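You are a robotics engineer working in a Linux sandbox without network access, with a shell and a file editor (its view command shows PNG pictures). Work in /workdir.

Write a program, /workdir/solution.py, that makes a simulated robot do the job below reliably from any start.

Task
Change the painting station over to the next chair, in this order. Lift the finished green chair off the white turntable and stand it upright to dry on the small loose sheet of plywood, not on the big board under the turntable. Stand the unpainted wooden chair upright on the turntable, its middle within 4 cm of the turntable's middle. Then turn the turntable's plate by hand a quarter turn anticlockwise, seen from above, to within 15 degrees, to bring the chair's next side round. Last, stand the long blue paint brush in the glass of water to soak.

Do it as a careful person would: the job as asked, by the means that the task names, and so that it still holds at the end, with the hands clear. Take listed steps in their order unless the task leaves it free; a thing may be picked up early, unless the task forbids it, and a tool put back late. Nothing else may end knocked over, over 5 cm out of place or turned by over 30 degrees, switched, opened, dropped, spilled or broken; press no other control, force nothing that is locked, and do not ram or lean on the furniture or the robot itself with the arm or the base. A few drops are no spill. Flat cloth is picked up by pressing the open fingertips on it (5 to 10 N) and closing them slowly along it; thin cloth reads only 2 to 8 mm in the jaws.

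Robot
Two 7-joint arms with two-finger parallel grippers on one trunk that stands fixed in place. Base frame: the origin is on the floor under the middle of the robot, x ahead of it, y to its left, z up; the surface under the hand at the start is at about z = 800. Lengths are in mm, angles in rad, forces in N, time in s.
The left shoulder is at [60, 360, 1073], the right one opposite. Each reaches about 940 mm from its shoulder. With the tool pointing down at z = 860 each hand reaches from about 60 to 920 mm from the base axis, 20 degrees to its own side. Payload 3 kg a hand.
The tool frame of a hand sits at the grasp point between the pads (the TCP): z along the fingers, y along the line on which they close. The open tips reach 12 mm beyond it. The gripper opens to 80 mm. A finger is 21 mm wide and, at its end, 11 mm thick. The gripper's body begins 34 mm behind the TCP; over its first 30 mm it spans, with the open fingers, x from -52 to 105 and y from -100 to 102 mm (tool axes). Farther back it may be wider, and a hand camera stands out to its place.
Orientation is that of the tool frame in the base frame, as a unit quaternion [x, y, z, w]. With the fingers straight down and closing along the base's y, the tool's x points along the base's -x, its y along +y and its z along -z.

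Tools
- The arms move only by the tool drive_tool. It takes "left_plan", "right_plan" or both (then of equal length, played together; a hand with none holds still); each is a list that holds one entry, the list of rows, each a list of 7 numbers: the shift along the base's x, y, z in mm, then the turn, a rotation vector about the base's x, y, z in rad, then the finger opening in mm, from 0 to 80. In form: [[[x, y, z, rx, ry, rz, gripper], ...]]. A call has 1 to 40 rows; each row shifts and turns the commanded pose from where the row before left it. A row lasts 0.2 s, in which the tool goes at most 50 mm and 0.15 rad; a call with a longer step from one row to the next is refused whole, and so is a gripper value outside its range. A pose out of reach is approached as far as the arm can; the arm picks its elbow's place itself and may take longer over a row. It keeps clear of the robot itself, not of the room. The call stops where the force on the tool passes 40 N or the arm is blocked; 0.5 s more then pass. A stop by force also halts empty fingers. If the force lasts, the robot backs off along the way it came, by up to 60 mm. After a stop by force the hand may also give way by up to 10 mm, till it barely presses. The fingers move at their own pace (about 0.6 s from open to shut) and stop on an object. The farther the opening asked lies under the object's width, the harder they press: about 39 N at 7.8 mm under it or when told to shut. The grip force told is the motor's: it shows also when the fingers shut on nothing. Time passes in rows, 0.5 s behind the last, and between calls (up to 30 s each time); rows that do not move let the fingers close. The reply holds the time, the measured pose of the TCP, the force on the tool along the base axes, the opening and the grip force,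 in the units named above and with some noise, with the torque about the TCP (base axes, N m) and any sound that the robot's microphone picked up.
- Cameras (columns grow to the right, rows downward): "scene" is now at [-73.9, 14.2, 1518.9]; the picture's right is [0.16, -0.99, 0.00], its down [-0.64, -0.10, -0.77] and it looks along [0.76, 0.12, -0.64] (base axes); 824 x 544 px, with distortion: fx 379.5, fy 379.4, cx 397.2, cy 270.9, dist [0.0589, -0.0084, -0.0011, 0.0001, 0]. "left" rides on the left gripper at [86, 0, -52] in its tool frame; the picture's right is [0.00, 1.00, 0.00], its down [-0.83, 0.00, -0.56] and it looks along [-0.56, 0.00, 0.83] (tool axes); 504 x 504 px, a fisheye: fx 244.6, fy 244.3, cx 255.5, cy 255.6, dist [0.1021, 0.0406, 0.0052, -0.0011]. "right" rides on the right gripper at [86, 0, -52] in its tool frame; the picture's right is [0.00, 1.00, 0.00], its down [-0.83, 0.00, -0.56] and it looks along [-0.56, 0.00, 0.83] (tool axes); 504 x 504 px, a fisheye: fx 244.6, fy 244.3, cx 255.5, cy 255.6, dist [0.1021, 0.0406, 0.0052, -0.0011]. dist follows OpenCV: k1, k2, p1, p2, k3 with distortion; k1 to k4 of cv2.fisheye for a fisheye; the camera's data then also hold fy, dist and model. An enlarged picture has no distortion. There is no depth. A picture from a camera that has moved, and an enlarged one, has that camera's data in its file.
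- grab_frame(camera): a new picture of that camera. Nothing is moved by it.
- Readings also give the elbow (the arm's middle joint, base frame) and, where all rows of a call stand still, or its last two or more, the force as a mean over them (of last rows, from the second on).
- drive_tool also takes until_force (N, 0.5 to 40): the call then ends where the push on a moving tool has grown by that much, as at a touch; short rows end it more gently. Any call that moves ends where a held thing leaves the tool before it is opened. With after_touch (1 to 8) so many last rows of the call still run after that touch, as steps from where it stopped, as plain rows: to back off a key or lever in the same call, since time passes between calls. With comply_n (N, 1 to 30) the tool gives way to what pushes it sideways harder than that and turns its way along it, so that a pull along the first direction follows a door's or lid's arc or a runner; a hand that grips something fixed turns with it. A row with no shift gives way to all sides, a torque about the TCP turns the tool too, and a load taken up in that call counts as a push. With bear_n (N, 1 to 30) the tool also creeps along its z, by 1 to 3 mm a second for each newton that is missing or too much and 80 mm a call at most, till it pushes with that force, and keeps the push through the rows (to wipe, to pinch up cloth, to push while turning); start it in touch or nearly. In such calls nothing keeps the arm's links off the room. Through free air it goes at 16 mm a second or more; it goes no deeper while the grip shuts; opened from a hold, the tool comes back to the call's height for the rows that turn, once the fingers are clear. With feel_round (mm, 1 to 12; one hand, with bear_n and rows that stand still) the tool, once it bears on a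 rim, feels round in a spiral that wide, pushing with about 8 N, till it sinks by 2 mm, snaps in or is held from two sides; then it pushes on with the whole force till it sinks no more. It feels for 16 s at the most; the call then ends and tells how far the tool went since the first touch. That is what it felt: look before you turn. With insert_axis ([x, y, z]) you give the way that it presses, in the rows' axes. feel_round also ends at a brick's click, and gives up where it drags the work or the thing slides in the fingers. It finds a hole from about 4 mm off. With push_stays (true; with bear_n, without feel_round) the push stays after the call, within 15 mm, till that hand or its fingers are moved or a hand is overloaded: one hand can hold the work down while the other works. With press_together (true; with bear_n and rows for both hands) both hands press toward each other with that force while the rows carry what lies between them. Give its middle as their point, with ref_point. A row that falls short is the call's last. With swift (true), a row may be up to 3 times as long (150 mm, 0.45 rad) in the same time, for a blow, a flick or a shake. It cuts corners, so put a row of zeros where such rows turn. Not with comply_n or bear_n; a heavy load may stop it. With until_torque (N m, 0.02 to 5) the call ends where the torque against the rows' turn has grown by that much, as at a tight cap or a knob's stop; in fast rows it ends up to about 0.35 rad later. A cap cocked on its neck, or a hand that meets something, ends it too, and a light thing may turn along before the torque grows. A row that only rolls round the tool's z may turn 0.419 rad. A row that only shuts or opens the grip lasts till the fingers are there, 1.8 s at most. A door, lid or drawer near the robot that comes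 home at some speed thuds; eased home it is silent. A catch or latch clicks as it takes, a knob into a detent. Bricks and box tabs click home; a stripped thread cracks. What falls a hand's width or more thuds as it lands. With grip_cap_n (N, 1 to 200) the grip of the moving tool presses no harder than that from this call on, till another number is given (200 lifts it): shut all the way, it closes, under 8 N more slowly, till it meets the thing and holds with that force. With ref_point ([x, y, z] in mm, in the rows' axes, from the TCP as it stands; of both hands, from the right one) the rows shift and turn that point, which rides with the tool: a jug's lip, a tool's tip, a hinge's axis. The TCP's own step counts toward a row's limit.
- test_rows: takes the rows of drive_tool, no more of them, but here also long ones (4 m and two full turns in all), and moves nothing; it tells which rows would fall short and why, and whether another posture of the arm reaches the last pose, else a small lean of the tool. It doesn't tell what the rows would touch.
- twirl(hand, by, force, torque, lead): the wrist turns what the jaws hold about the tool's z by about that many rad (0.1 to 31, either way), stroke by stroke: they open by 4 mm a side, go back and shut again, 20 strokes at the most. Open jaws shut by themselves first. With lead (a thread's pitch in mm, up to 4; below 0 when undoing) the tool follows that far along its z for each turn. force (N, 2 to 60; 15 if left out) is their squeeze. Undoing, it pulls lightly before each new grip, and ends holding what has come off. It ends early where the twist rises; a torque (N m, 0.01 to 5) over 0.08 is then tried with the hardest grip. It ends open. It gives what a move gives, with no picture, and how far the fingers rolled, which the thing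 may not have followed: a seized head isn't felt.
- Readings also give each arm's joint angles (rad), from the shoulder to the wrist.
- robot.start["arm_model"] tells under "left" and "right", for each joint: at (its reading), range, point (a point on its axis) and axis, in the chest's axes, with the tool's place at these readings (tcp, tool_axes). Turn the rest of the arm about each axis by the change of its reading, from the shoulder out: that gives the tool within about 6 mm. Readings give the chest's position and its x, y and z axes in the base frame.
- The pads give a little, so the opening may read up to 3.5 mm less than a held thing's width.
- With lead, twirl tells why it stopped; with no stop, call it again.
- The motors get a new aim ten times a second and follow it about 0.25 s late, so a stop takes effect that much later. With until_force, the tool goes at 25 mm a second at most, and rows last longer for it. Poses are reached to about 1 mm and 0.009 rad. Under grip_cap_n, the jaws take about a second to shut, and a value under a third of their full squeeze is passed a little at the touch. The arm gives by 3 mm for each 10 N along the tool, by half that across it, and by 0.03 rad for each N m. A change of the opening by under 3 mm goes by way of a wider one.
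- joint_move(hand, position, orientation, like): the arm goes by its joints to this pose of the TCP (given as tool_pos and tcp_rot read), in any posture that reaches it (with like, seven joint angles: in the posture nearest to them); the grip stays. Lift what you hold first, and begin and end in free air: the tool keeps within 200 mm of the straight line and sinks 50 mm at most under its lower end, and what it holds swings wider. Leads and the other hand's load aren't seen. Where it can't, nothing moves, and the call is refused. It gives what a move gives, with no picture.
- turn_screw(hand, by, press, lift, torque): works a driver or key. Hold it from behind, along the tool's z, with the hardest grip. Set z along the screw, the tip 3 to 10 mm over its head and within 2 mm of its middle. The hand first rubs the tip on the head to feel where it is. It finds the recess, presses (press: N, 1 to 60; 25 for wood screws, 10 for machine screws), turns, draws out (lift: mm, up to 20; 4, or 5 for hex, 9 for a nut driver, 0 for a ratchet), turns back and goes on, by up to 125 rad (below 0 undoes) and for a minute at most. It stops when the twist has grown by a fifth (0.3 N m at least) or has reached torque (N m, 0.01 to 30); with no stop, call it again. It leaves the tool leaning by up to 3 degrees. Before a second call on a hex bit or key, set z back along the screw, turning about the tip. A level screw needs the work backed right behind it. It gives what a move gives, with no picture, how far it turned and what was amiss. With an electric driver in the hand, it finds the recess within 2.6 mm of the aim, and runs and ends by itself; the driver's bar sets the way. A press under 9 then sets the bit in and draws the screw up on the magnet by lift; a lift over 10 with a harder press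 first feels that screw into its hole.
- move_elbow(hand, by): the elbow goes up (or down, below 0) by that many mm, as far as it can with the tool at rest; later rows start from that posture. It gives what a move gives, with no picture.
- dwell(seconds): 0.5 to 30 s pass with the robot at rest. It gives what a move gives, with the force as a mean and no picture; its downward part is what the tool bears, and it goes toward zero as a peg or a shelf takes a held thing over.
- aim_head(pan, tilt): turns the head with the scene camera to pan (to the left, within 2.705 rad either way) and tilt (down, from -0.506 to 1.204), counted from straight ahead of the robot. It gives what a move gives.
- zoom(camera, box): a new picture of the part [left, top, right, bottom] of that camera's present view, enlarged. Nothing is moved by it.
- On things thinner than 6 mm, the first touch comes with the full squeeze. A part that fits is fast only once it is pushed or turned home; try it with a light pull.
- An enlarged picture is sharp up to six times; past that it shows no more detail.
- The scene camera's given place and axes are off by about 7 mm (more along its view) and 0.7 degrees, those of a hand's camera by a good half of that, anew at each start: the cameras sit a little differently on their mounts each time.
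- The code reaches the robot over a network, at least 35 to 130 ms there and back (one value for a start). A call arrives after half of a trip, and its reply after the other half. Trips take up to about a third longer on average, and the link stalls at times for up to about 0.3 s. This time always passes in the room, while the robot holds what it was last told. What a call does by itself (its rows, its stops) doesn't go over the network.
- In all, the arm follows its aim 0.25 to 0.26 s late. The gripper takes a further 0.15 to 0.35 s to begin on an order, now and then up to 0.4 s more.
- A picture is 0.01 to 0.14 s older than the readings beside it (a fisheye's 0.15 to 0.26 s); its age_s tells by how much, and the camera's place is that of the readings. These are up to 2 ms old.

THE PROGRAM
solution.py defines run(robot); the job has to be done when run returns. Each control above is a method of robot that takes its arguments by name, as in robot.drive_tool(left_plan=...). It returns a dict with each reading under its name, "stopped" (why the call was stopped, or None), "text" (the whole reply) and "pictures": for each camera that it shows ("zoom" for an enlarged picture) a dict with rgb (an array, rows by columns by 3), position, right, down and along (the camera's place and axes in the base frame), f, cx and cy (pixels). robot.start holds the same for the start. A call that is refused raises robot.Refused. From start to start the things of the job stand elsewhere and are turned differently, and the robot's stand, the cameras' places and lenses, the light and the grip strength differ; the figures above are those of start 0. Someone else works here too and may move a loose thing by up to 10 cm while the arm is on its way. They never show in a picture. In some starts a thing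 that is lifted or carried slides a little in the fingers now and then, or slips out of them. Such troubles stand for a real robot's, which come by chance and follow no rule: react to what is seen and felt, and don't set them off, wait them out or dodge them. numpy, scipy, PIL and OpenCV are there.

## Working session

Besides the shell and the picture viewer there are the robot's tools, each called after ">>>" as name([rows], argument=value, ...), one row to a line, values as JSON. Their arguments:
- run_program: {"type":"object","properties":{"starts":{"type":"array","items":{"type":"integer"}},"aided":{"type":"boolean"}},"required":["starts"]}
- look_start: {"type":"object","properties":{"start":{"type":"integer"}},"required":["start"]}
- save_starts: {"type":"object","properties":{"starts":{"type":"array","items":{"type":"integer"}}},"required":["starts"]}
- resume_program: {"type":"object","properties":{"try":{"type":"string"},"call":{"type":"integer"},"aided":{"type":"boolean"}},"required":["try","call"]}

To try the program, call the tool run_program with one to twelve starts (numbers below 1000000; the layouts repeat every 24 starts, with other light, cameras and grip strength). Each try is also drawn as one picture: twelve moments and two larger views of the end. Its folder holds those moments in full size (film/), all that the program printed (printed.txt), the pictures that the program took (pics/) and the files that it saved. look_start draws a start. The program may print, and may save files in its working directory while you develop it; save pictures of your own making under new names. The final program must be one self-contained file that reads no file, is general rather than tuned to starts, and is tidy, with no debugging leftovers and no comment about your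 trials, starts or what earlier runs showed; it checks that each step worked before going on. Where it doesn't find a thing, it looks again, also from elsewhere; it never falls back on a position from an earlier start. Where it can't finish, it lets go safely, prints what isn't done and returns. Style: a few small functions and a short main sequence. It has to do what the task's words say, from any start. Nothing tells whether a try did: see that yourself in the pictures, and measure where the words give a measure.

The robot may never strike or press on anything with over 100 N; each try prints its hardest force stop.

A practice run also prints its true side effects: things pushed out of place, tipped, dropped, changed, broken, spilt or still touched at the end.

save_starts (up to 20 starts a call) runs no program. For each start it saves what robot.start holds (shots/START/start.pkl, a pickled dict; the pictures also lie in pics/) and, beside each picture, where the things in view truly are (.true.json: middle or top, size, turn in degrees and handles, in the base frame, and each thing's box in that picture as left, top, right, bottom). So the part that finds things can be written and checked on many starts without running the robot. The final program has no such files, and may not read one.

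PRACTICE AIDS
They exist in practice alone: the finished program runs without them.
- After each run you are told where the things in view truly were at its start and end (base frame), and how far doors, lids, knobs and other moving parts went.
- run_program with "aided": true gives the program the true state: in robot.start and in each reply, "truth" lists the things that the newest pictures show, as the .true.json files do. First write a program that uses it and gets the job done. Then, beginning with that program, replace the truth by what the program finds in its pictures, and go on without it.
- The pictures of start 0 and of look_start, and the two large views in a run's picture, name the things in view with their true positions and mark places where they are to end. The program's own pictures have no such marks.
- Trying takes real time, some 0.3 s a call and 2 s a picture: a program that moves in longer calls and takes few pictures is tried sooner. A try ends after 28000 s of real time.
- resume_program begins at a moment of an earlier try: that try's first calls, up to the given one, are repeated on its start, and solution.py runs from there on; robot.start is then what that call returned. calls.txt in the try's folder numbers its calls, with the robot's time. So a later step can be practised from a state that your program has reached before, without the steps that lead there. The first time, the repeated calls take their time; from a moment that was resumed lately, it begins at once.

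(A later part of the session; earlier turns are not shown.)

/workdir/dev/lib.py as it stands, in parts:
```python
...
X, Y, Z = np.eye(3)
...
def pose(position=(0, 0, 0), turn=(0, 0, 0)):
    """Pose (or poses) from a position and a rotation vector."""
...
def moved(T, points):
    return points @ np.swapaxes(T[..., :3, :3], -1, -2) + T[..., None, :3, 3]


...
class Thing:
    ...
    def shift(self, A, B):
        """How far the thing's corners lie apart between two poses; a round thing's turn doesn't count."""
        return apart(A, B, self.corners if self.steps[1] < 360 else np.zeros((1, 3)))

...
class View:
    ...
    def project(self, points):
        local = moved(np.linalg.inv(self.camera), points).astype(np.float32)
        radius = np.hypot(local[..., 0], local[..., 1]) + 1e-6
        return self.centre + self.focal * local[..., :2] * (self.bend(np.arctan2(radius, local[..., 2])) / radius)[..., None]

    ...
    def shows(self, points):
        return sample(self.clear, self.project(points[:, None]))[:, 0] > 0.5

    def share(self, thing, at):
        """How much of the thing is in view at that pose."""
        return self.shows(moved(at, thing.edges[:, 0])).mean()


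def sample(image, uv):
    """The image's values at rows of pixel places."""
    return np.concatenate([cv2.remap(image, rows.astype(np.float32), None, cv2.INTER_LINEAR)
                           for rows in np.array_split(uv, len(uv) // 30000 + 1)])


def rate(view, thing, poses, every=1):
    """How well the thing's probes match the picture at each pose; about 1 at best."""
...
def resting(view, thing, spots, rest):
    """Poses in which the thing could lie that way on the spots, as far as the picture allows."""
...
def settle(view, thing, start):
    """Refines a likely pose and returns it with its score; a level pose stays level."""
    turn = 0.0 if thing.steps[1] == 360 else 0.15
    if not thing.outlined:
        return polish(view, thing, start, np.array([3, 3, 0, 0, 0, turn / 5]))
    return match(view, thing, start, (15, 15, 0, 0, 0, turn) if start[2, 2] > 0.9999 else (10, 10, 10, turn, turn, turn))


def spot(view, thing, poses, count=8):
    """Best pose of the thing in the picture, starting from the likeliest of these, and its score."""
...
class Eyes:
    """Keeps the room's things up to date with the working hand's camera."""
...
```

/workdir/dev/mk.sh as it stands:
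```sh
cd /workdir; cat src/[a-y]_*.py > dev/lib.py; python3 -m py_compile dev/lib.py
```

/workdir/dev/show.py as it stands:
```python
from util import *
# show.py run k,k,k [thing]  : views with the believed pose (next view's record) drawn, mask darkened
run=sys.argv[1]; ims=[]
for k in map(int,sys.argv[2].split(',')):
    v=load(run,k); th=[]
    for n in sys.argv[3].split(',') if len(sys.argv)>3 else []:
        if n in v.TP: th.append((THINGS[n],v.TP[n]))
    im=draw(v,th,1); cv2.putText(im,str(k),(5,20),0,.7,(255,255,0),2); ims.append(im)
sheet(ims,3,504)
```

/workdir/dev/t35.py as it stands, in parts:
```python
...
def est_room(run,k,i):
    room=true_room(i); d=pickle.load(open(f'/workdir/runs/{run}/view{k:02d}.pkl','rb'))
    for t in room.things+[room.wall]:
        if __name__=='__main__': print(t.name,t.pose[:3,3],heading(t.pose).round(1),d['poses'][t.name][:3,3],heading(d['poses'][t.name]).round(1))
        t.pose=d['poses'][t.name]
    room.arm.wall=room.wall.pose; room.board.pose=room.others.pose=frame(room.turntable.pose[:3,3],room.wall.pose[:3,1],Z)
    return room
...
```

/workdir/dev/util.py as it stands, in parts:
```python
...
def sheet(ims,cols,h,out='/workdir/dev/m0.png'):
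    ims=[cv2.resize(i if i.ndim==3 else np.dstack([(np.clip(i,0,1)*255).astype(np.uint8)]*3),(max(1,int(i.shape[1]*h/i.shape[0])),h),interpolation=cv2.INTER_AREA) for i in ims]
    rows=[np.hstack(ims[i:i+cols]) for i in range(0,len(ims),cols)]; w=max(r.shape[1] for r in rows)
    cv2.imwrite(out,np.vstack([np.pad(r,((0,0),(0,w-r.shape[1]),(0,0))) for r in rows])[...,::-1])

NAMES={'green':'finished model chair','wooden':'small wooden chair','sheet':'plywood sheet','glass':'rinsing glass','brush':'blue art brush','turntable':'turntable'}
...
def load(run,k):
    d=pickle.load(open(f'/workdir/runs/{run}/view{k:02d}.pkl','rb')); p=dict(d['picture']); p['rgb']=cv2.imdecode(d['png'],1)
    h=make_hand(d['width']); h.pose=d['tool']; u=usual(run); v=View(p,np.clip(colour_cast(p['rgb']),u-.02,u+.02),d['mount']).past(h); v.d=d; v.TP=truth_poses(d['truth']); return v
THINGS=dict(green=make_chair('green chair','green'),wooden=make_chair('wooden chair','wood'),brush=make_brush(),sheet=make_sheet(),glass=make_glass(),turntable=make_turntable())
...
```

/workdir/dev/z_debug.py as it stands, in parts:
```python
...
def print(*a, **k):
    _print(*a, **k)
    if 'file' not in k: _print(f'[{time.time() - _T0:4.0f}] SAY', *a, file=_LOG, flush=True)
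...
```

```bash
cd /workdir; cat src/h_hand.py; cat dev/util.py dev/t35.py dev/t9.py
```

```text
# ---------------------------------------------------------------- carrying

# Ways to set a thing down: its poses on a base, the poses from which the base is looked at before, and their costs.
Goals = namedtuple('Goals', 'base poses lookouts costs')
# Which of a thing's grasps to use, the posture from which to come down to it, and where to take the thing.
Plan = namedtuple('Plan', 'index hover goals cost')


def backed(tool):
    """The tool drawn back from a grasp, though never downward."""
    return hoisted(tool @ pose(-70 * Z), np.zeros((1, 3)), tool[..., 2, 3])


def plan_carry(room, q, thing, grasp, goals):
    """The way from posture q with the thing in hand: (tool poses from the lift to the goal, which goal, cost)."""
    arm, start = room.arm, room.arm.forward(q[None])[0][0]
    corners = moved(np.linalg.inv(grasp.tool), thing.corners)
    ends = goals.base.pose @ goals.poses @ grasp.tool
    hands = moved(ends, PALM)
    which = np.flatnonzero(np.isfinite(goals.costs) & (goals.base.distance(hands).min(1) > 6) & (hands[..., 2].min(1) > TABLE_Z + 15))
    if len(which):
        postures, strain = arm.postures(ends[which])
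        which = which[np.isfinite(strain) & (room.clearances(postures, grasp.opening, thing, ignored=thing).min(1) > -30)]
    ends = ends[which]
    load = moved(start, corners)
    floor = PLATE_Z if room.turntable.distance(load).min() < 25 else TABLE_Z
    neighbour = min(room.turntable, room.glass, key=lambda other: other.distance(load).min())
    away = unit((load.mean(0) - neighbour.pose[:3, 3]) * (1, 1, 0))
    for extra, aside in ((0, 0), (70, 0), (0, 80), (70, 140), (150, 0)) if len(which) else ():
        lookouts = pose(extra * Z) @ goals.base.pose @ goals.lookouts[which] @ grasp.tool
        level = max(moved(lookouts, corners)[..., 2].min(), floor + 55 + extra)
        lift = pose(aside * away) @ hoisted(start, corners, level)
        overs = pose((lookouts - ends)[:, 2:3, 3] * Z) @ ends
        up, effort_up = arm.follow(q, [start[None], lift[None]])
        if effort_up[0] + tightness(room.load_clearances(up[0], thing, grasp.tool, 0), True) == np.inf:
            continue
        there, effort = arm.follow(up[0, -1], [np.broadcast_to(lift, ends.shape), lookouts, overs])
        down, effort_down = arm.follow(there[:, -1], [overs, ends, backed(ends), hoisted(backed(ends), HAND, HIGH + 5)])

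        def surcharge(i):
            cost = tightness(room.load_clearances(there[i], thing, grasp.tool, 22), True)
            if np.isfinite(cost):
                way = np.vstack([up[0], there[i], down[i]])
                cost += tightness(room.clearances(way, grasp.opening, thing, ignored=thing), True)
            return cost

        i, cost = cheapest(goals.costs[which] + (extra + aside) / 150 + effort + effort_down / 2, surcharge)
        if i is not None:
            return [lift, lookouts[i], overs[i], ends[i]], which[i], cost
    return None, None, np.inf


def plan_pick(room, thing, goals):
    """The best grasp with which the thing can be brought to one of the goals; its cost is inf if there is none."""
    arm = room.arm
    tools = thing.pose @ np.array([grasp.tool for grasp in thing.grasps])
    which = np.flatnonzero(moved(tools, PALM)[..., 2].min(1) > TABLE_Z + 15)
    tools = tools[which]
    q, costs = arm.postures(tools)
    tracks, effort = arm.follow(q, [tools, backed(tools), hoisted(backed(tools), HAND, HIGH + 5)])
    costs += effort + [thing.grasps[k].cost for k in which] + 1.5 * np.maximum(0, -tools[:, 2, 0])

    def surcharge(i):
        grasp = thing.grasps[which[i]]
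        near = tightness(room.clearances(tracks[i], grasp.opening, thing))
        return near + 0.5 * plan_carry(room, q[i], thing, grasp, goals)[2] if np.isfinite(near) else near

    i, cost = cheapest(costs, surcharge, 4)
    return Plan(None, None, goals, cost) if i is None else Plan(which[i], tracks[i, -1], goals, cost)


def free_places(room, thing, rest=np.eye(4)):
    """Goals on the bare table or board, to put a thing down in that way and take it anew; a few for each heading."""
    ahead, aside, turns = grid(np.arange(-560, -190, 60), np.arange(-50, 500, 60), np.arange(0, 360, 45)).T
    corners = moved(rest, thing.corners)
    rest = pose(-np.r_[corners[:, :2].mean(0), corners[:, 2].min()]) @ rest
    poses = pose(np.c_[ahead, aside, 0 * ahead]) @ spin(Z, turns) @ rest
    points = moved(room.board.pose @ poses, thing.edges[::3, 0])
    free = np.min([other.distance(points).min(1) for other in room.obstacles(thing)], axis=0)
    off_sheet, off_board = [flat.distance(points * (1, 1, 0) + (TABLE_Z - 20) * Z) for flat in (room.sheet, room.board)]
    on_board = off_board.max(1) < -10
    level = (off_sheet.min(1) > 25) & (on_board | (off_board.min(1) > 10))
    poses[on_board, 2, 3] += BOARD_Z - TABLE_Z
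    handy = -poses[:, 0, 0] if thing is room.brush else -poses[:, 0, 1] - poses[:, 0, 2]
    elsewhere = thing.shift(room.board.pose @ poses, thing.pose) > 60
    costs = np.where(level & elsewhere & (free > 40), 1 - handy / 2 + 2 * np.maximum(0, 1 - free / 160), np.inf).reshape(-1, 8)
    costs[np.argsort(np.argsort(costs, 0), 0) >= 7] = np.inf
    return Goals(room.board, poses, pose(60 * Z) @ poses, costs.ravel())


def onward_costs(room, thing, places, goals):
    """What it would cost to take the thing on to the goals, for a few of the likeliest places; else inf."""
    here, costs = thing.pose, np.full(len(places.costs), np.inf)
    for i in np.argsort(places.costs)[:min(24, np.isfinite(places.costs).sum())]:
        thing.pose = places.base.pose @ places.poses[i]
        if np.isfinite(costs).sum() < 6:
            costs[i] = plan_pick(room, thing, goals).cost
    thing.pose = here
    return costs


def plan_move(room, thing, goals):
    """A plan that takes the thing to a goal or, where that is awkward, first to a free place."""
    plans = [plan_pick(room, thing, goals)]
    for rest in [np.eye(4), *thing.rests[:4 * int(thing.pose[2, 2] < 0.9)]] if plans[0].cost > 5 else []:
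        places = free_places(room, thing, rest)
        plans.append(plan_pick(room, thing, places))
        if plans[-1].index is not None:
            face_down = rest[2, 2] < -0.5
            costs = onward_costs(room, thing, places, free_places(room, thing) if face_down else goals)
            plan = plan_pick(room, thing, places._replace(costs=np.where(costs < plans[0].cost - 2.5, costs, np.inf)))
            if plan.index is not None:
                return plan
    for plan in plans:
        if plan.index is not None:
            return plan
    raise Failed(f'there is no way to take the {thing.name}')


def touch_down(arm, target, before, beyond, step=0.6):
    """Lowers the tool; tells whether it met something between so far before and beyond the target."""
    if arm.go(pose(before * Z) @ target, step=4, until_force=3):
        return False
    return bool(arm.go(pose(-beyond * Z) @ target, step=step, until_force=2.2))


def approach(room, eyes, thing, grasp, hover):
    """Brings the hand to just before the grasp, making sure twice that the thing is still there."""
    planned = thing.pose
    found_again = thing.missed_at is not None and thing.shift(thing.missed_at, planned) < 15
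    room.travel(hover)
    for close in (False, True):
        if close:
            room.arm.opening = grasp.opening
            room.arm.reach(backed(thing.pose @ grasp.tool))
        view = eyes.look()
        eyes.notice(view, thing)
        if close or view.share(thing, planned) > 0.8:
            if not (eyes.track(view, thing) or found_again) or thing.shift(thing.pose, planned) > 25:
                thing.missed_at = planned
                raise Failed(f'the {thing.name} is not where it was')


def pick(room, eyes, thing, plan):
    """Takes the thing as planned, and notes the grasp as it came out."""
    arm, grasp = room.arm, thing.grasps[plan.index]
    thing.grasps[plan.index] = grasp._replace(cost=grasp.cost + 0.4)
    approach(room, eyes, thing, grasp, plan.hover)
    target = thing.pose @ grasp.tool
    try:
        if thing is not room.brush:
            arm.reach(target, step=4, until_force=3)
        elif touch_down(arm, target, 8, 3.5) or arm.state['stopped']:
            arm.go(pose(0.8 * Z) @ arm.tool)
        width = arm.grip(0)
        if width < 2.5 or abs(width - grasp.width) > 4.5:
            raise Failed(f'the jaws closed to {width:.0f} mm, not on the {thing.name}')
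    except Failed:
        release(room, grasp.opening)
        raise
    thing.hold = grasp._replace(tool=np.linalg.solve(thing.pose, arm.tool))


def holding(arm, thing):
    """Tells whether the thing is still in the jaws, and brings its pose up to date with the hand's."""
    if thing.hold:
        thing.pose = arm.tool @ np.linalg.inv(thing.hold.tool)
        if arm.read('width') < max(2.5, thing.hold.width - 10):
            thing.hold = None
    return bool(thing.hold)


def check_hold(room, eyes, thing):
    """Looks how the thing sits in the jaws now; returns the picture."""
    view = eyes.look()
    if thing.outlined:
        thing.hold = thing.hold._replace(tool=eyes.hold_of(view, thing, thing.hold.tool))
    if not holding(room.arm, thing):
        raise Failed(f'the {thing.name} has slipped out')
    return view


def carry(room, eyes, thing, goals):
    """Takes the held thing near a goal and looks at both; returns the goal's pose."""
    arm, seen = room.arm, goals.base is room.board
    for count in range(4):
        higher = pose(70 * Z * (count == 1 and not seen))
        stops, goal, _ = plan_carry(room, arm.joints, thing, thing.hold, goals._replace(lookouts=higher @ goals.lookouts))
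        if stops is None:
            continue
        arm.reach(stops[0], step=10)
        arm.reach(stops[1], step=25)
        view = check_hold(room, eyes, thing)
        eyes.notice(view, thing, goals.base)
        seen = goals.base is room.board or eyes.track(view, goals.base) or seen
        place = goals.base.pose @ goals.poses[goal]
        if (seen or count) and apart(place @ thing.hold.tool, stops[3], HAND) < 30:
            return place
    raise Failed(f'there is no way to set the {thing.name} down')


def put(room, eyes, thing, goals):
    """Sets the held thing down at one of the goals, and lets go of it once it rests there."""
    arm = room.arm
    for _ in range(3 if thing.outlined else 1):
        place = carry(room, eyes, thing, goals)
        end = place @ thing.hold.tool
        arm.reach(pose((arm.tool - end)[2, 3] * Z) @ end)
        rests = touch_down(arm, end, 30, 24, step=1.2)
        check_hold(room, eyes, thing)
        if rests and thing.shift(pose((place - thing.pose)[2, 3] * Z) @ thing.pose, place) < 28:
            release(room, thing.hold.opening)
            thing.pose, thing.hold = place, None
            return
    raise Failed(f'the {thing.name} did not come to rest where it should')


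def release(room, opening):
    room.arm.grip(opening)
    room.arm.go(backed(room.arm.tool), step=10)
    room.rise()


def put_aside(room, eyes, thing):
    """Gets rid of the thing gently if it is still held: on a free place, upright or lying, or else straight below."""
    for rest in [np.eye(4), *thing.rests[:3]]:
        if holding(room.arm, thing):
            with suppress(Failed):
                put(room, eyes, thing, free_places(room, thing, rest))
    if holding(room.arm, thing):
        room.arm.go(pose(-300 * Z) @ room.arm.tool, step=3, until_force=2.5)
        opening, thing.hold = thing.hold.opening, None
        release(room, opening)


def bring(room, eyes, thing, goals, arrived):
    """Moves the thing to one of the goals, trying again till it is seen to have arrived."""
    for _ in range(12):
        try:
            plan = plan_move(room, thing, goals)
            pick(room, eyes, thing, plan)
            put(room, eyes, thing, plan.goals)
        except Failed as trouble:
            print(f'Trying again: {trouble}')
            put_aside(room, eyes, thing)
        eyes.locate(thing)
        if arrived():
            return
    raise Failed(f'the {thing.name} could not be put in its place')


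def drag_plate(room, degrees):
    """Turns the plate by about that much with the shut fingertips near its rim."""
    arm, centre = room.arm, room.turntable.pose[:3, 3] * (1, 1, 0) + PLATE_Z * Z
    outward = np.degrees(np.arctan2(*(centre - arm.shoulder)[1::-1]))
    middles, tilts, yaws, shares = grid(outward + np.arange(110, 251, 10), (35, 50, 65), (-30, -15, 0, 15, 30), (0, 0.4)).T
    arcs = []
    for turn in np.linspace(-degrees / 2, degrees / 2, int(abs(degrees) / 3) + 2):
        tips = (pose(centre) @ spin(Z, middles + turn) @ pose((PLATE_RADIUS - 18, 0, 15.5)))[:, :3, 3]
        arcs.append(pose(tips) @ spin(Z, outward + yaws + shares * turn) @ spin(Y, 180 - tilts) @ spin(Z, 180))
    first, last = [hoisted(pose(30 * Z) @ end @ pose(-20 * Z), HAND, HIGH + 5) for end in (arcs[0], arcs[-1])]
    q, strain = arm.postures(first)
    tracks, effort = arm.follow(q, [first, pose(30 * Z) @ arcs[0], *arcs[::4], arcs[-1], pose(30 * Z) @ arcs[-1], last])
    i = cheapest(strain + effort + np.abs(tilts - 50) / 60, lambda i: tightness(room.clearances(tracks[i], 0, room.turntable)))[0]
    if i is None:
        raise Failed("the plate's rim is out of reach")
    room.travel(q[i])
    arm.grip(0)
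    arm.reach(pose(30 * Z) @ arcs[0][i])
    if touch_down(arm, arcs[0][i], 9, 6):
        height = pose((arm.tool - arcs[0][i])[2, 3] * Z)
        arm.drive(np.array([height @ tools[i] for tools in arcs[:1] * 3 + arcs + arcs[-1:]]), bear_n=4, insert_axis=[0, 0, -1])
        room.wooden.pose = pose(centre, np.radians(degrees) * Z) @ pose(-centre) @ room.wooden.pose
    arm.go(pose(30 * Z) @ arm.tool, step=6)
    arm.go(hoisted(arm.tool @ pose(-20 * Z), HAND, HIGH + 5))
import sys,pickle,json,time,glob,os; sys.path.insert(0,'/workdir/dev')
from lib import *
np.set_printoptions(suppress=True,precision=2,linewidth=200)
def start(i):
    class Rb: pass
    Rb.start=pickle.load(open(f'/workdir/shots/{i}/start.pkl','rb')); T={}
    for c in ['scene','left','right']:
        for t in json.load(open(f'/workdir/shots/{i}/pics/000_{c}.true.json'))['things']: T[t['name']]=t
    if 'turntable' not in T and 'turntable plate' in T: T['turntable']={'top':list(np.array(T['turntable plate']['centre'])+8*Z),'yaw':0}
    return Rb,T
def true_wall(T):
    p=T['turntable plate']; c=np.array(p['centre']); f=unit(c-p['handles'][0]); return frame(c*(1,1,0)+800*Z-187*np.cross(Z,f),np.cross(Z,f),Z)
def draw(view,things,scale=2,crop=None):
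    im=cv2.resize(view.picture['rgb'],None,fx=scale,fy=scale,interpolation=cv2.INTER_CUBIC); al=[]
    for th,at in things:
        p,_=silhouette(view,th,at)
        if len(p)==0: continue
        uv=(view.project(moved(at,p))+.5)*scale-.5; al.append(uv)
        for u in uv: cv2.circle(im,tuple(u.round().astype(int)),1,(255,0,0),-1)
    if crop and al:
        al=np.vstack(al); a=np.maximum(al.min(0)-crop,0).astype(int); b=(al.max(0)+crop).astype(int); im=im[a[1]:b[1],a[0]:b[0]]
    return im
def sheet(ims,cols,h,out='/workdir/dev/m0.png'):
    ims=[cv2.resize(i if i.ndim==3 else np.dstack([(np.clip(i,0,1)*255).astype(np.uint8)]*3),(max(1,int(i.shape[1]*h/i.shape[0])),h),interpolation=cv2.INTER_AREA) for i in ims]
    rows=[np.hstack(ims[i:i+cols]) for i in range(0,len(ims),cols)]; w=max(r.shape[1] for r in rows)
    cv2.imwrite(out,np.vstack([np.pad(r,((0,0),(0,w-r.shape[1]),(0,0))) for r in rows])[...,::-1])

NAMES={'green':'finished model chair','wooden':'small wooden chair','sheet':'plywood sheet','glass':'rinsing glass','brush':'blue art brush','turntable':'turntable'}
def truth_poses(T):
    out={}
    for k,n in NAMES.items():
        if n not in T: continue
        t=T[n]; c=np.array(t.get('centre',t.get('top')),float); yaw=t.get('yaw',t.get('yaw_deg',t.get('turn',0)))
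        z={'green':c[2]-85,'wooden':c[2]-85,'sheet':800,'glass':800,'brush':c[2],'turntable':800}[k]
        out[k]=pose((c[0],c[1],z))@spin(Z,yaw)
    return out
def views(run):
    out,mount,wall=pickle.load(open(run+'/views.pkl','rb')); vs=[]; u=np.median([colour_cast(p['rgb']) for p,_ in out])
    for p,tool in out:
        h=make_hand(80); h.pose=tool; vs.append(View(p,np.clip(colour_cast(p['rgb']),u-.02,u+.02),mount).past(h))
    return vs,mount,wall
def true_room(i):
    Rb,T=start(i); TP=truth_poses(T); room=Room(Rb); room.wall.pose=true_wall(T)@pose(4*Y)
    for k,v in TP.items(): getattr(room,k).pose=v
    room.turntable.pose=pose(room.turntable.pose[:3,3]); room.glass.pose=pose(room.glass.pose[:3,3])
    room.idle.state=dict(Rb.start); room.idle.state['left_joint angles']=[-0.57,-0.9,-0.33,2.46,-0.25,1.56,-0.78]
    room.arm.wall=room.wall.pose; room.board.pose=room.others.pose=frame(room.turntable.pose[:3,3],room.wall.pose[:3,1],Z)
    return room
import functools
@functools.cache
def usual(run): return np.median([colour_cast(cv2.imdecode(pickle.load(open(f,'rb'))['png'],1)) for f in sorted(glob.glob(f'/workdir/runs/{run}/view*.pkl'))[:7]])
def load(run,k):
    d=pickle.load(open(f'/workdir/runs/{run}/view{k:02d}.pkl','rb')); p=dict(d['picture']); p['rgb']=cv2.imdecode(d['png'],1)
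    h=make_hand(d['width']); h.pose=d['tool']; u=usual(run); v=View(p,np.clip(colour_cast(p['rgb']),u-.02,u+.02),d['mount']).past(h); v.d=d; v.TP=truth_poses(d['truth']); return v
THINGS=dict(green=make_chair('green chair','green'),wooden=make_chair('wooden chair','wood'),brush=make_brush(),sheet=make_sheet(),glass=make_glass(),turntable=make_turntable())
BACK=pose(-70*Z)
from t9 import *
from collections import Counter
def est_room(run,k,i):
    room=true_room(i); d=pickle.load(open(f'/workdir/runs/{run}/view{k:02d}.pkl','rb'))
    for t in room.things+[room.wall]:
        if __name__=='__main__': print(t.name,t.pose[:3,3],heading(t.pose).round(1),d['poses'][t.name][:3,3],heading(d['poses'][t.name]).round(1))
        t.pose=d['poses'][t.name]
    room.arm.wall=room.wall.pose; room.board.pose=room.others.pose=frame(room.turntable.pose[:3,3],room.wall.pose[:3,1],Z)
    return room
def why(room,th):
    arm=room.arm
    tools=th.pose@np.array([g.tool for g in th.grasps]); which=np.flatnonzero(moved(tools,PALM)[...,2].min(1)>TABLE_Z+15); tools=tools[which]
    q,costs=arm.postures(tools); tracks,effort=arm.follow(q,[tools,tools@BACK,hoisted(tools@BACK,HAND,HIGH+5)])
    names=['ballfloor','palmfloor','floor']+[o.name[:5] for o in room.obstacles()]+['base','idle']; C=Counter(); best=[]
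    for k in range(len(which)):
        if not np.isfinite(costs[k]+effort[k]): C['reach']+=1; continue
        gr=th.grasps[which[k]]; c=room.clearances(tracks[k],gr.opening,th).min(0); best.append((round(c.min()),names[c.argmin()],gr.width,int(gr.tool[2,3])))
        if c.min()<6: C[names[c.argmin()]]+=1; continue
        C['carry ok' if plan_carry(room,q[k],th,gr,free_places(room,th,th.pose))[0] else 'carry']+=1
    print(dict(C),sorted(best)[-8:])
if __name__=='__main__':
    room=est_room('011_start70',int(sys.argv[1]),22); why(room,room.wooden)
# plans for every layout from the truth
from util import *
import lib
def describe(room,thing,goals):
    t0=time.time(); out=[]
    for _ in range(4):
        try: p=plan_move(room,thing,goals)
        except Failed: out.append('NONE'); thing.pose=goals.base.pose@goals.poses[0]; break
        g=thing.grasps[p.index]; tool=thing.pose@g.tool; q,st=room.arm.postures(tool[None]); stops,gi,cost=plan_carry(room,q[0],thing,g,p.goals)
        cl=room.clearances(q,g.opening,thing).min(); thing.pose=p.goals.base.pose@p.goals.poses[gi]
        out.append(f'{thing.name[:2]}>{p.goals.base.name[:2]} w{g.width} {g.tool[2 if thing.outlined else 0,3]:.0f} t{np.degrees(np.arccos(-tool[2,2])):.0f} cl{cl:.0f} c{p.cost:.1f}'+('' if room.route(p.hover) else ' NOROUTE'))
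        if p.goals is goals: break
    return ', '.join(out)+f' {time.time()-t0:.0f}s'
if __name__=='__main__':
  for i in eval(sys.argv[1]):
    room=true_room(i); out=[]
    lib.bring=lambda room,eyes,thing,goals,arrived: out.append(describe(room,thing,goals))
    move_green_chair(room,None); move_wooden_chair(room,None); soak_brush(room,None)
    print(i,' | '.join(out),flush=True)
```

```bash
cd /workdir; sh dev/mk.sh; cd dev; export OMP_NUM_THREADS=1; (timeout 560 python t9.py "range(12)" > /tmp/a.txt 2>&1 &) ; timeout 560 python t9.py "range(12,24)" > /tmp/b.txt 2>&1; sleep 15; cat /tmp/a.txt /tmp/b.txt; cat t29.py | head -50
```

```text
0 gr>pl w67 63 t30 cl20 c3.1 1s | wo>tu w67 128 t66 cl18 c2.8 4s | br>gl w6 -37 t0 cl38 c0.7 2s
1 gr>pl w8 140 t31 cl6 c1.7 3s | wo>tu w67 63 t60 cl16 c2.6 2s | br>bo w6 73 t15 cl9 c4.4, br>gl w6 -37 t0 cl37 c0.6 12s
2 gr>pl w8 127 t90 cl28 c1.5 3s | wo>tu w8 144 t17 cl10 c1.2 2s | br>bo w6 28 t15 cl14 c4.3, br>gl w6 -37 t0 cl37 c0.6 12s
3 gr>pl w8 140 t31 cl6 c1.6 3s | wo>tu w8 127 t90 cl28 c0.8 2s | br>bo w6 80 t0 cl38 c4.9, br>gl w6 -37 t0 cl31 c1.0 20s
4 gr>pl w8 144 t17 cl10 c1.9 2s | wo>tu w8 140 t31 cl6 c1.4 2s | br>gl w6 -37 t0 cl38 c0.7 2s
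5 gr>pl w67 141 t39 cl6 c3.4 3s | wo>tu w8 140 t31 cl6 c2.8 1s | br>bo w6 35 t0 cl37 c3.8, br>gl w6 -37 t0 cl31 c1.0 13s
6 gr>pl w67 129 t84 cl15 c3.4 2s | wo>tu w67 128 t66 cl18 c1.4 1s | br>gl w6 -30 t15 cl26 c2.3 2s
7 gr>pl w67 127 t99 cl27 c2.7 3s | wo>tu w8 140 t31 cl6 c1.4 1s | br>gl w6 -30 t15 cl26 c2.7 2s
8 gr>pl w67 144 t24 cl11 c1.9 2s | wo>tu w8 140 t31 cl6 c1.3 1s | br>gl w6 -20 t0 cl16 c2.9 1s
9 gr>pl w67 144 t6 cl11 c1.9 2s | wo>tu w8 144 t17 cl10 c1.2 1s | br>gl w6 -30 t15 cl22 c2.0 2s
10 gr>pl w8 127 t90 cl28 c1.3 3s | wo>tu w8 144 t17 cl10 c1.0 1s | br>gl w6 -30 t15 cl26 c1.9 2s
11 gr>pl w8 145 t9 cl10 c1.3 2s | wo>tu w8 145 t9 cl10 c1.0 1s | br>gl w6 -44 t15 cl26 c2.0 1s
12 gr>pl w8 145 t9 cl10 c1.3 2s | wo>tu w8 140 t31 cl6 c2.1 2s | br>gl w6 -37 t0 cl19 c1.0 2s
13 gr>pl w67 63 t60 cl16 c3.2 2s | wo>tu w8 144 t17 cl10 c1.2 2s | br>bo w6 53 t15 cl15 c4.2, br>gl w6 -37 t0 cl37 c0.6 13s
14 gr>pl w8 144 t17 cl10 c1.3 2s | wo>tu w8 145 t9 cl10 c1.0 2s | br>gl w6 -37 t0 cl38 c0.6 1s
15 gr>pl w8 140 t31 cl6 c2.2 3s | wo>tu w8 144 t17 cl10 c1.1 1s | br>gl w6 -44 t15 cl8 c3.8 2s
16 gr>pl w67 141 t39 cl6 c2.4 3s | wo>tu w8 144 t17 cl10 c2.0 2s | br>gl w6 -37 t0 cl17 c3.7 2s
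17 gr>pl w8 144 t17 cl10 c1.4 2s | wo>tu w8 144 t17 cl10 c1.1 1s | br>gl w6 -20 t0 cl28 c2.4 2s
18 gr>pl w8 140 t31 cl6 c2.1 2s | wo>tu w8 127 t90 cl22 c2.0 2s | br>gl w6 -55 t30 cl11 c5.7 18s
19 gr>pl w8 140 t31 cl6 c2.9 2s | wo>tu w67 63 t45 cl17 c2.5 2s | br>gl w6 -37 t0 cl28 c0.8 2s
20 gr>pl w67 141 t39 cl6 c2.4 2s | wo>tu w8 144 t17 cl10 c1.1 2s | br>gl w6 -30 t15 cl26 c1.9 2s
21 gr>pl w67 144 t24 cl11 c1.8 2s | wo>tu w67 141 t39 cl6 c1.9 3s | br>gl w6 -37 t0 cl38 c0.6 1s
22 gr>pl w8 144 t17 cl10 c1.5 2s | wo>tu w8 144 t17 cl10 c1.1 1s | br>bo w6 80 t0 cl7 c6.2, br>gl w6 -37 t0 cl37 c0.8 15s
23 gr>pl w67 63 t60 cl16 c2.6 4s | wo>tu w67 63 t45 cl17 c2.4 2s | br>gl w6 -30 t15 cl15 c2.6 2s
# search benchmark for flat things over the aided runs
from util import *
runs=sys.argv[2].split(',') if len(sys.argv)>2 else ['009_start%d'%i for i in (0,1,2,3,5,10)]
for n in sys.argv[1].split(','):
  R=[];FP=[]
  for run in runs:
    i=int(run.split('start')[1])%24; room=true_room(i); eyes=Eyes(room); th=getattr(room,n); out=[]; true0=th.pose
    for k in range(1,len(glob.glob(f'../runs/{run}/view*.pkl')),1):
        v=load(run,k)
        for m in ('green','wooden'): getattr(room,m).pose=v.d['poses'][m+' chair']
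        true=true0
        if n=='brush':
            t=v.d['truth'].get(NAMES[n])
            if not t or t['centre'][2]>806: continue
            true=v.TP[n]
        th.pose=true; u=eyes.unblocked(v,th)
        vis=u.share(th,true); d=np.linalg.norm(true[:3,3]-v.camera[:3,3])
        if not (vis>.6 and d<560) and k>3: continue
        at,sc=eyes.search(v,th,np.inf)
        err=999 if at is None else min(th.shift(at,true),th.shift(at@spin(Z,180),true) if n=='sheet' else 999)
        if vis>.6 and d<560:
            R.append((sc,err))
            if sc<th.sure+.05 or err>12: out.append(f'{k}:d{d:.0f} v{vis:.2f} s{sc:.2f} e{err:.0f} (true {settle(u,th,true)[1]:.2f})')
        elif err>30: FP.append((round(float(sc),2),run,k))
    print(n,run,' | '.join(out),flush=True)
  R=np.array(R); print(n,len(R),'score',np.percentile(R[:,0],[0,10,50]),'err',np.percentile(R[:,1],[50,90,100]),'FP',sorted(FP)[-3:])
```

```bash
cd /workdir/dev; export OMP_NUM_THREADS=1; cat > t40.py <<'E'
from util import *
from t35 import est_room
run='012_start115'; room=est_room(run,28,115%24); eyes=Eyes(room); th=room.wooden
true=load(run,36).d['poses']['wooden chair']; print(true)
ims=[]
for k in range(28,35):
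    v=load(run,k); at,sc=settle(v,th,true)
    print(k,'true score',round(sc,2),'share',v.share(th,at).round(2),'dist',np.linalg.norm(at[:3,3]-v.camera[:3,3]).round(),'rate',rate(v,th,at[None]),[ (cue,round(float(sample(v.maps[cue],v.project(moved(at,p)[None])).mean()),2)) for p,cue,w in th.probes])
    spots=eyes.spots(th,np.inf); spots=spots[v.shows(spots+40*Z)]
    for rest in th.rests[:2]:
        t=time.time(); P=resting(v,th,spots,rest); r=rate(v,th,P); near=th.shift(P,at)<15
        print('   ',len(P),'near',near.sum(),'best near',r[near].max() if near.any() else None,'rank',(r>r[near].max()).sum() if near.any() else None,'max',r.max(), round(time.time()-t,1))
    if k<32:
        uv=v.project(moved(at,th.corners)); a=np.maximum(uv.min(0)-50,0).astype(int); b=(uv.max(0)+50).astype(int)
        ims+=[v.picture['rgb'][a[1]:b[1],a[0]:b[0]],v.maps['wood'][a[1]:b[1],a[0]:b[0]],v.maps['warm'][a[1]:b[1],a[0]:b[0]],np.linalg.norm(v.maps['grain'],axis=2)[a[1]:b[1],a[0]:b[0]]]
sheet(ims,4,280)
E
python t40.py
```

```text
[[  -0.05   -0.75    0.66  610.89]
 [   0.      0.66    0.75 -228.1 ]
 [  -1.      0.04   -0.03  847.6 ]
 [   0.      0.      0.      1.  ]]
28 true score 0.82 share 1.0 dist 401.0 rate [0.89] [('wood', 1.0), ('wood', 1.0), ('wood', 1.0), ('wood', 1.0)]
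    127476 near 8 best near 0.8849406 rank 87 max 1.0814787 2.8
    127476 near 0 best near None rank None max 1.033436 2.7
29 true score 0.79 share 1.0 dist 352.0 rate [0.88] [('wood', 1.0), ('wood', 1.0), ('wood', 1.0), ('wood', 1.0)]
    133524 near 8 best near 0.89162576 rank 17 max 0.9143641 2.8
    133524 near 0 best near None rank None max 0.99161315 2.9
30 true score 0.86 share 1.0 dist 439.0 rate [0.85] [('wood', 1.0), ('wood', 1.0), ('wood', 1.0), ('wood', 1.0)]
    142344 near 12 best near 0.870332 rank 229 max 1.119767 3.1
    142344 near 0 best near None rank None max 1.1337752 3.1
31 true score 0.81 share 1.0 dist 473.0 rate [0.91] [('wood', 1.0), ('wood', 1.0), ('wood', 1.0), ('wood', 0.94)]
    106092 near 12 best near 0.9205053 rank 53 max 1.050784 2.1
    106092 near 0 best near None rank None max 0.9920328 2.3
32 true score 0.71 share 1.0 dist 391.0 rate [0.89] [('wood', 1.0), ('wood', 1.0), ('wood', 0.96), ('wood', 1.0)]
    206460 near 2 best near 0.91356546 rank 80 max 1.092596 4.5
    206460 near 0 best near None rank None max 1.0439553 4.3
33 true score 0.8 share 0.95 dist 616.0 rate [0.95] [('wood', 1.0), ('wood', 0.94), ('wood', 1.0), ('wood', 0.76)]
    57492 near 6 best near 0.95128787 rank 5 max 1.0337224 1.1
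    57492 near 0 best near None rank None max 0.9461084 1.2
34 true score 0.8 share 1.0 dist 358.0 rate [0.92] [('wood', 1.0), ('wood', 1.0), ('wood', 1.0), ('wood', 1.0)]
    180036 near 12 best near 0.913204 rank 3 max 0.92481124 3.7
    180036 near 0 best near None rank None max 0.91314566 3.7
```

View /workdir/dev/m0.png

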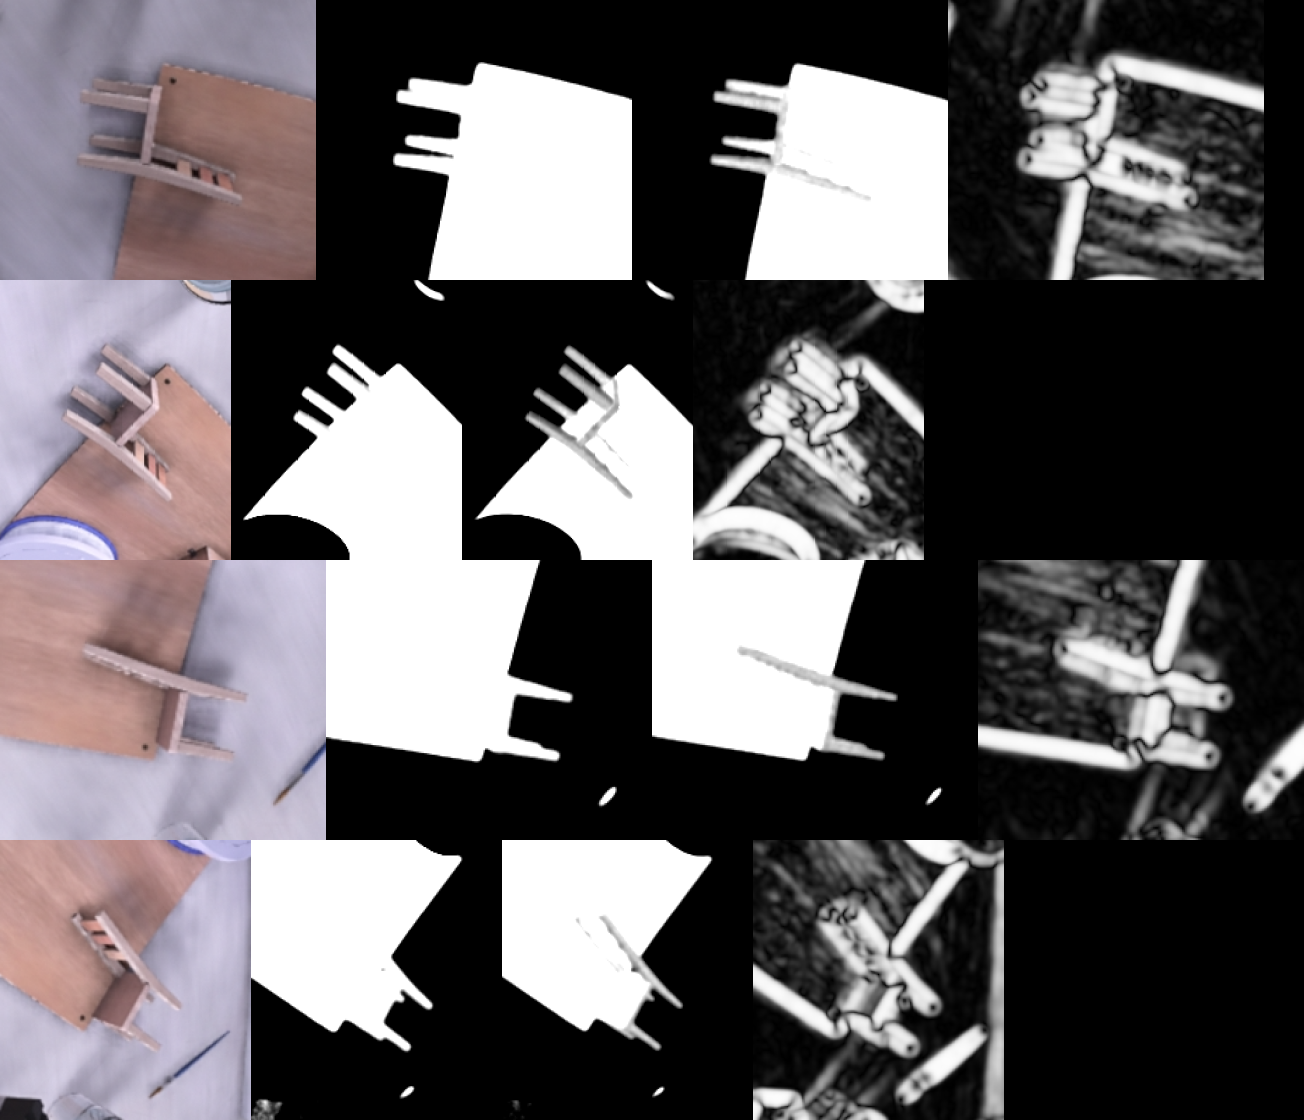

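```bash
cd /workdir/dev; export OMP_NUM_THREADS=1; cat > t41.py <<'E'
from util import *
out=[]
for run in sorted(os.listdir('../runs')):
    fs=sorted(glob.glob(f'../runs/{run}/view[0-9]*.pkl'))
    if not fs or run<'009': continue
    D=[pickle.load(open(f,'rb')) for f in fs]
    for name in ('green','wooden'):
        th=THINGS[name]; seen=[]
        for k,d in enumerate(D):
            p=d['poses'][th.name]
            if p is None or p[2,2]>0.97 or d['width']<28 or abs(d['width']-66)<4: continue
            if any(th.shift(p,s)<15 for s in seen): continue
            seen.append(p); hits=[]
            for j in range(max(0,k-12),min(len(D),k+4)):
                if D[j]['width']<78: continue
                v=load(run,j)
                if v.share(th,p)<0.9: continue
                at,sc=settle(v,th,p)
                if sc>0.68 and th.shift(at,p)<18 and np.linalg.norm(at[:3,3]-v.camera[:3,3])<560: hits.append((j,round(float(sc),2),at))
            if len(hits)>=2 and max(h[1] for h in hits)>0.78:
                print(run,name,k,moved(p,85*Z[None])[0].round(),'down',(-p[2,:3]).round(2),[h[:2] for h in hits],flush=True)
                out+=[(run,name,j,at) for j,sc,at in hits]
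pickle.dump(out,open('fallen.pkl','wb')); print(len(out))
E
python t41.py; python show.py 012_start113 27,28,29,30,31,32
```

```text
009_start5 wooden 12 [ 694. -358.  841.] down [ 0.01 -0.98 -0.18] [(11, 0.83), (12, 0.81), (13, 0.85)]
010_start30 wooden 21 [ 571. -364.  839.] down [-1.    0.01 -0.01] [(20, 0.86), (21, 0.91), (22, 0.91), (23, 0.91), (24, 0.91)]
011_start30 wooden 18 [ 577. -412.  840.] down [-1.    0.01 -0.04] [(16, 0.81), (17, 0.78), (18, 0.85), (19, 0.88)]
011_start30 wooden 23 [591.  26. 834.] down [-1. -0. -0.] [(23, 0.83), (24, 0.9)]
011_start30 wooden 27 [571. 111. 839.] down [-1.   -0.02 -0.05] [(26, 0.79), (28, 0.9)]
011_start30 wooden 38 [617.  15. 834.] down [ 1. -0. -0.] [(38, 0.86), (39, 0.91)]
012_start115 green 10 [ 557. -137.  819.] down [-0.    0.78  0.62] [(9, 0.92), (10, 0.94)]
012_start115 green 15 [663.  85. 824.] down [-0.    0.78  0.63] [(15, 0.9), (16, 0.87), (17, 0.91)]
012_start115 wooden 25 [ 747. -444.  839.] down [-0.01 -0.99 -0.1 ] [(23, 0.8), (24, 0.86), (25, 0.81), (26, 0.81)]
27
```

View /workdir/dev/m0.png

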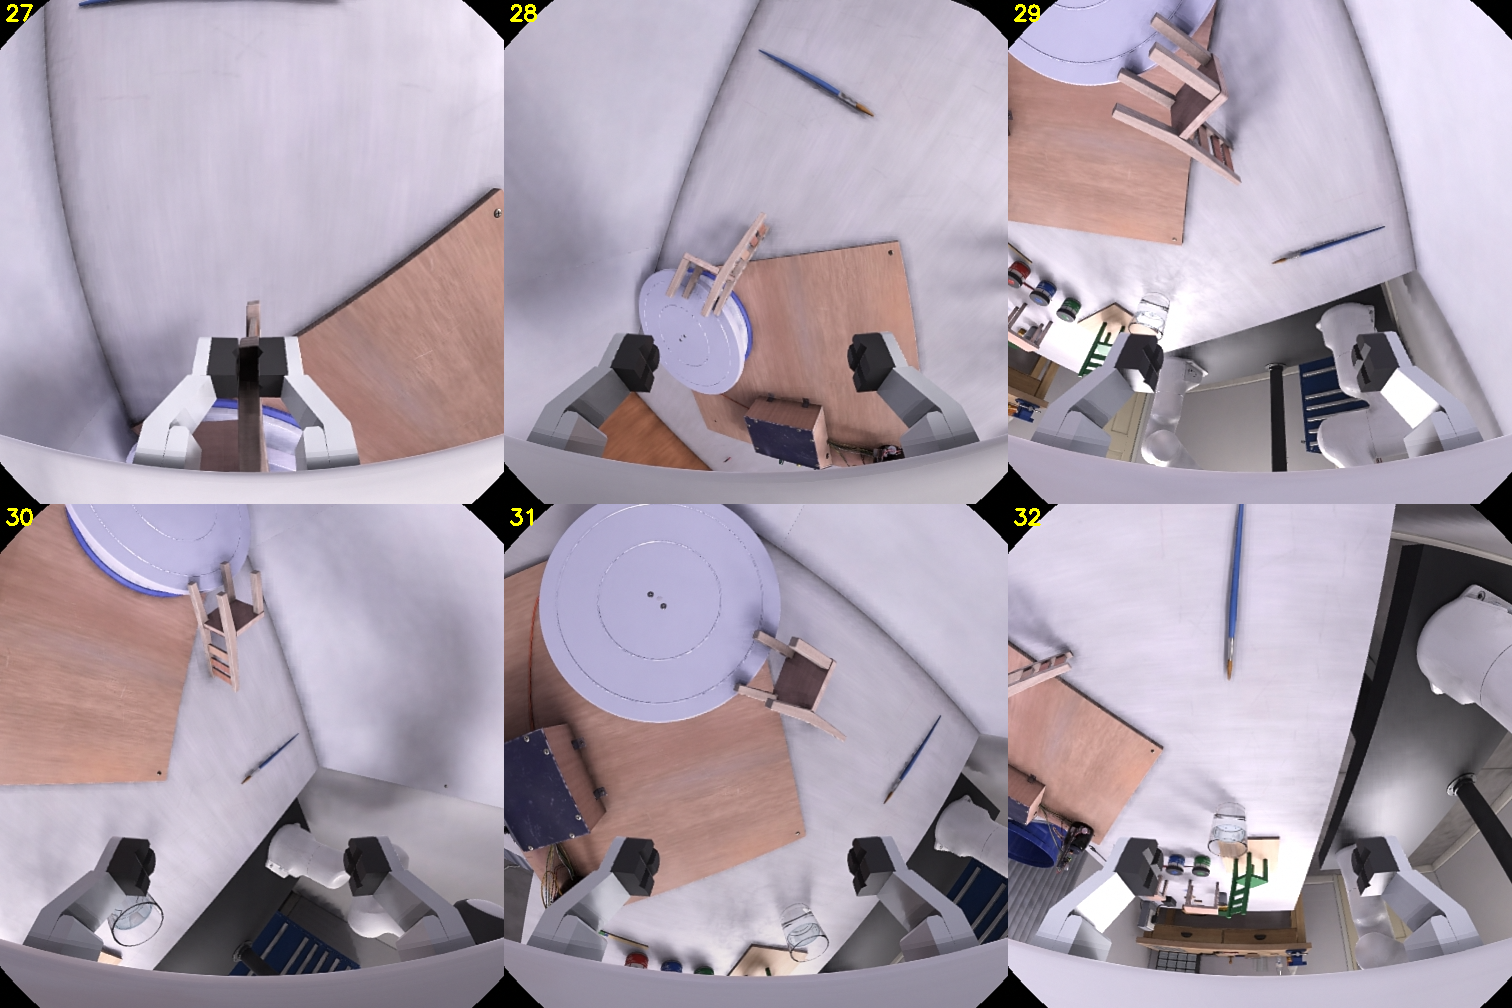

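```bash
cd /workdir/dev; export OMP_NUM_THREADS=1; cat > t42.py <<'E'
from util import *
out=pickle.load(open('fallen.pkl','rb'))[:27]; th=THINGS['wooden']
true=load('012_start115',36).d['poses']['wooden chair']
for k in range(28,35):
    if k!=33: out.append(('012_start115','wooden',k,settle(load('012_start115',k),th,true)[0]))
v=load('012_start113',29); R=Rotation.random(40000,random_state=0).as_rotvec(); rng=np.random.default_rng(0)
P=pose((717,-385,877)+rng.normal(size=(40000,3))*5,R)@pose(-85*Z)
best=spot(v,th,P,30); print(best)
for k in (28,29,30,31):
    at,sc=settle(load('012_start113',k),th,best[0]); print(k,sc); out.append(('012_start113','wooden',k,at))
pickle.dump(out,open('fallen.pkl','wb'))
for run in ('009_start0','011_start70'):
    for k,f in enumerate(sorted(glob.glob(f'../runs/{run}/view[0-9]*.pkl'))):
        d=pickle.load(open(f,'rb'))
        for n in ('green','wooden'):
            t=d['truth'].get(NAMES[n])
            if t and (t.get('tilt') or 0)>15 and d['width']>78:
                v=load(run,k); P=pose(t['centre']+rng.normal(size=(40000,3))*4,R)@pose(-85*Z); at,sc=spot(v,THINGS[n],P,30); sh=v.share(THINGS[n],at); dist=np.linalg.norm(at[:3,3]-v.camera[:3,3])
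                print(run,k,n,t['centre'],t['tilt'],round(sc,2),'down',-at[2,:3].round(2),round(sh,2),round(dist))
                if sc>0.72 and sh>.9 and dist<560: out.append((run,n,k,at))
pickle.dump(out,open('fallen.pkl','wb')); print(len(out))
E
python t42.py
```

```text
(array([[   0.5 ,    0.2 ,   -0.84,  787.61],
       [   0.03,   -0.98,   -0.22, -367.74],
       [  -0.87,    0.08,   -0.49,  920.04],
       [   0.  ,    0.  ,    0.  ,    1.  ]]), np.float32(0.5872866))
28 0.8419676
29 0.75299644
30 0.90916234
31 0.9120642
009_start0 12 green [331.0, 66.0, 37.0] 85 0.05 down [-0.69 -0.38 -0.62] 1.0 1247
009_start0 13 green [331.0, 66.0, 37.0] 85 0.3 down [ 0.95 -0.04 -0.32] 1.0 1247
009_start0 14 green [331.0, 66.0, 37.0] 85 0.96 down [-0.05  0.4  -0.92] 1.0 1270
009_start0 15 green [331.0, 66.0, 37.0] 85 0.22 down [-0.77  0.32 -0.55] 0.72 1243
009_start0 16 green [331.0, 66.0, 37.0] 85 0.81 down [-0.01 -1.   -0.09] 1.0 1135
009_start0 17 green [331.0, 66.0, 37.0] 85 0.27 down [ 0.76  0.14 -0.64] 1.0 1170
009_start0 18 green [331.0, 66.0, 37.0] 85 0.0 down [-0.98  0.11  0.18] 1.0 1204
009_start0 19 green [331.0, 66.0, 37.0] 85 0.0 down [-0.61  0.34  0.71] 1.0 1141
009_start0 20 green [331.0, 66.0, 37.0] 85 0.0 down [ 0.53 -0.32  0.78] 1.0 1117
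009_start0 21 green [331.0, 66.0, 37.0] 85 0.0 down [-0.86 -0.04  0.5 ] 1.0 1054
009_start0 22 green [331.0, 66.0, 37.0] 85 0.06 down [ 0.87  0.26 -0.42] 1.0 1239
011_start70 13 wooden [615.0, -265.0, 837.0] 85 0.77 down [-0.01 -0.99 -0.14] 1.0 417
011_start70 14 wooden [615.0, -265.0, 837.0] 85 0.75 down [-0.01 -1.   -0.09] 1.0 318
011_start70 15 wooden [615.0, -265.0, 837.0] 85 0.76 down [-0.01 -1.   -0.09] 1.0 319
011_start70 16 wooden [615.0, -265.0, 837.0] 85 0.77 down [-0.01 -1.   -0.09] 1.0 320
011_start70 17 wooden [615.0, -265.0, 837.0] 85 0.76 down [-0.01 -1.   -0.09] 1.0 319
011_start70 18 wooden [615.0, -265.0, 837.0] 85 0.76 down [-0.01 -1.   -0.09] 1.0 320
011_start70 19 wooden [615.0, -265.0, 837.0] 85 0.76 down [-0.01 -1.   -0.08] 1.0 318
011_start70 20 wooden [615.0, -265.0, 837.0] 85 0.77 down [-0.01 -1.   -0.09] 1.0 320
011_start70 21 wooden [615.0, -265.0, 837.0] 85 0.76 down [-0.01 -1.   -0.09] 1.0 319
011_start70 22 wooden [615.0, -265.0, 837.0] 85 0.76 down [-0.01 -1.   -0.09] 1.0 319
011_start70 23 wooden [615.0, -265.0, 837.0] 85 0.76 down [-0.01 -1.   -0.08] 1.0 319
48
```

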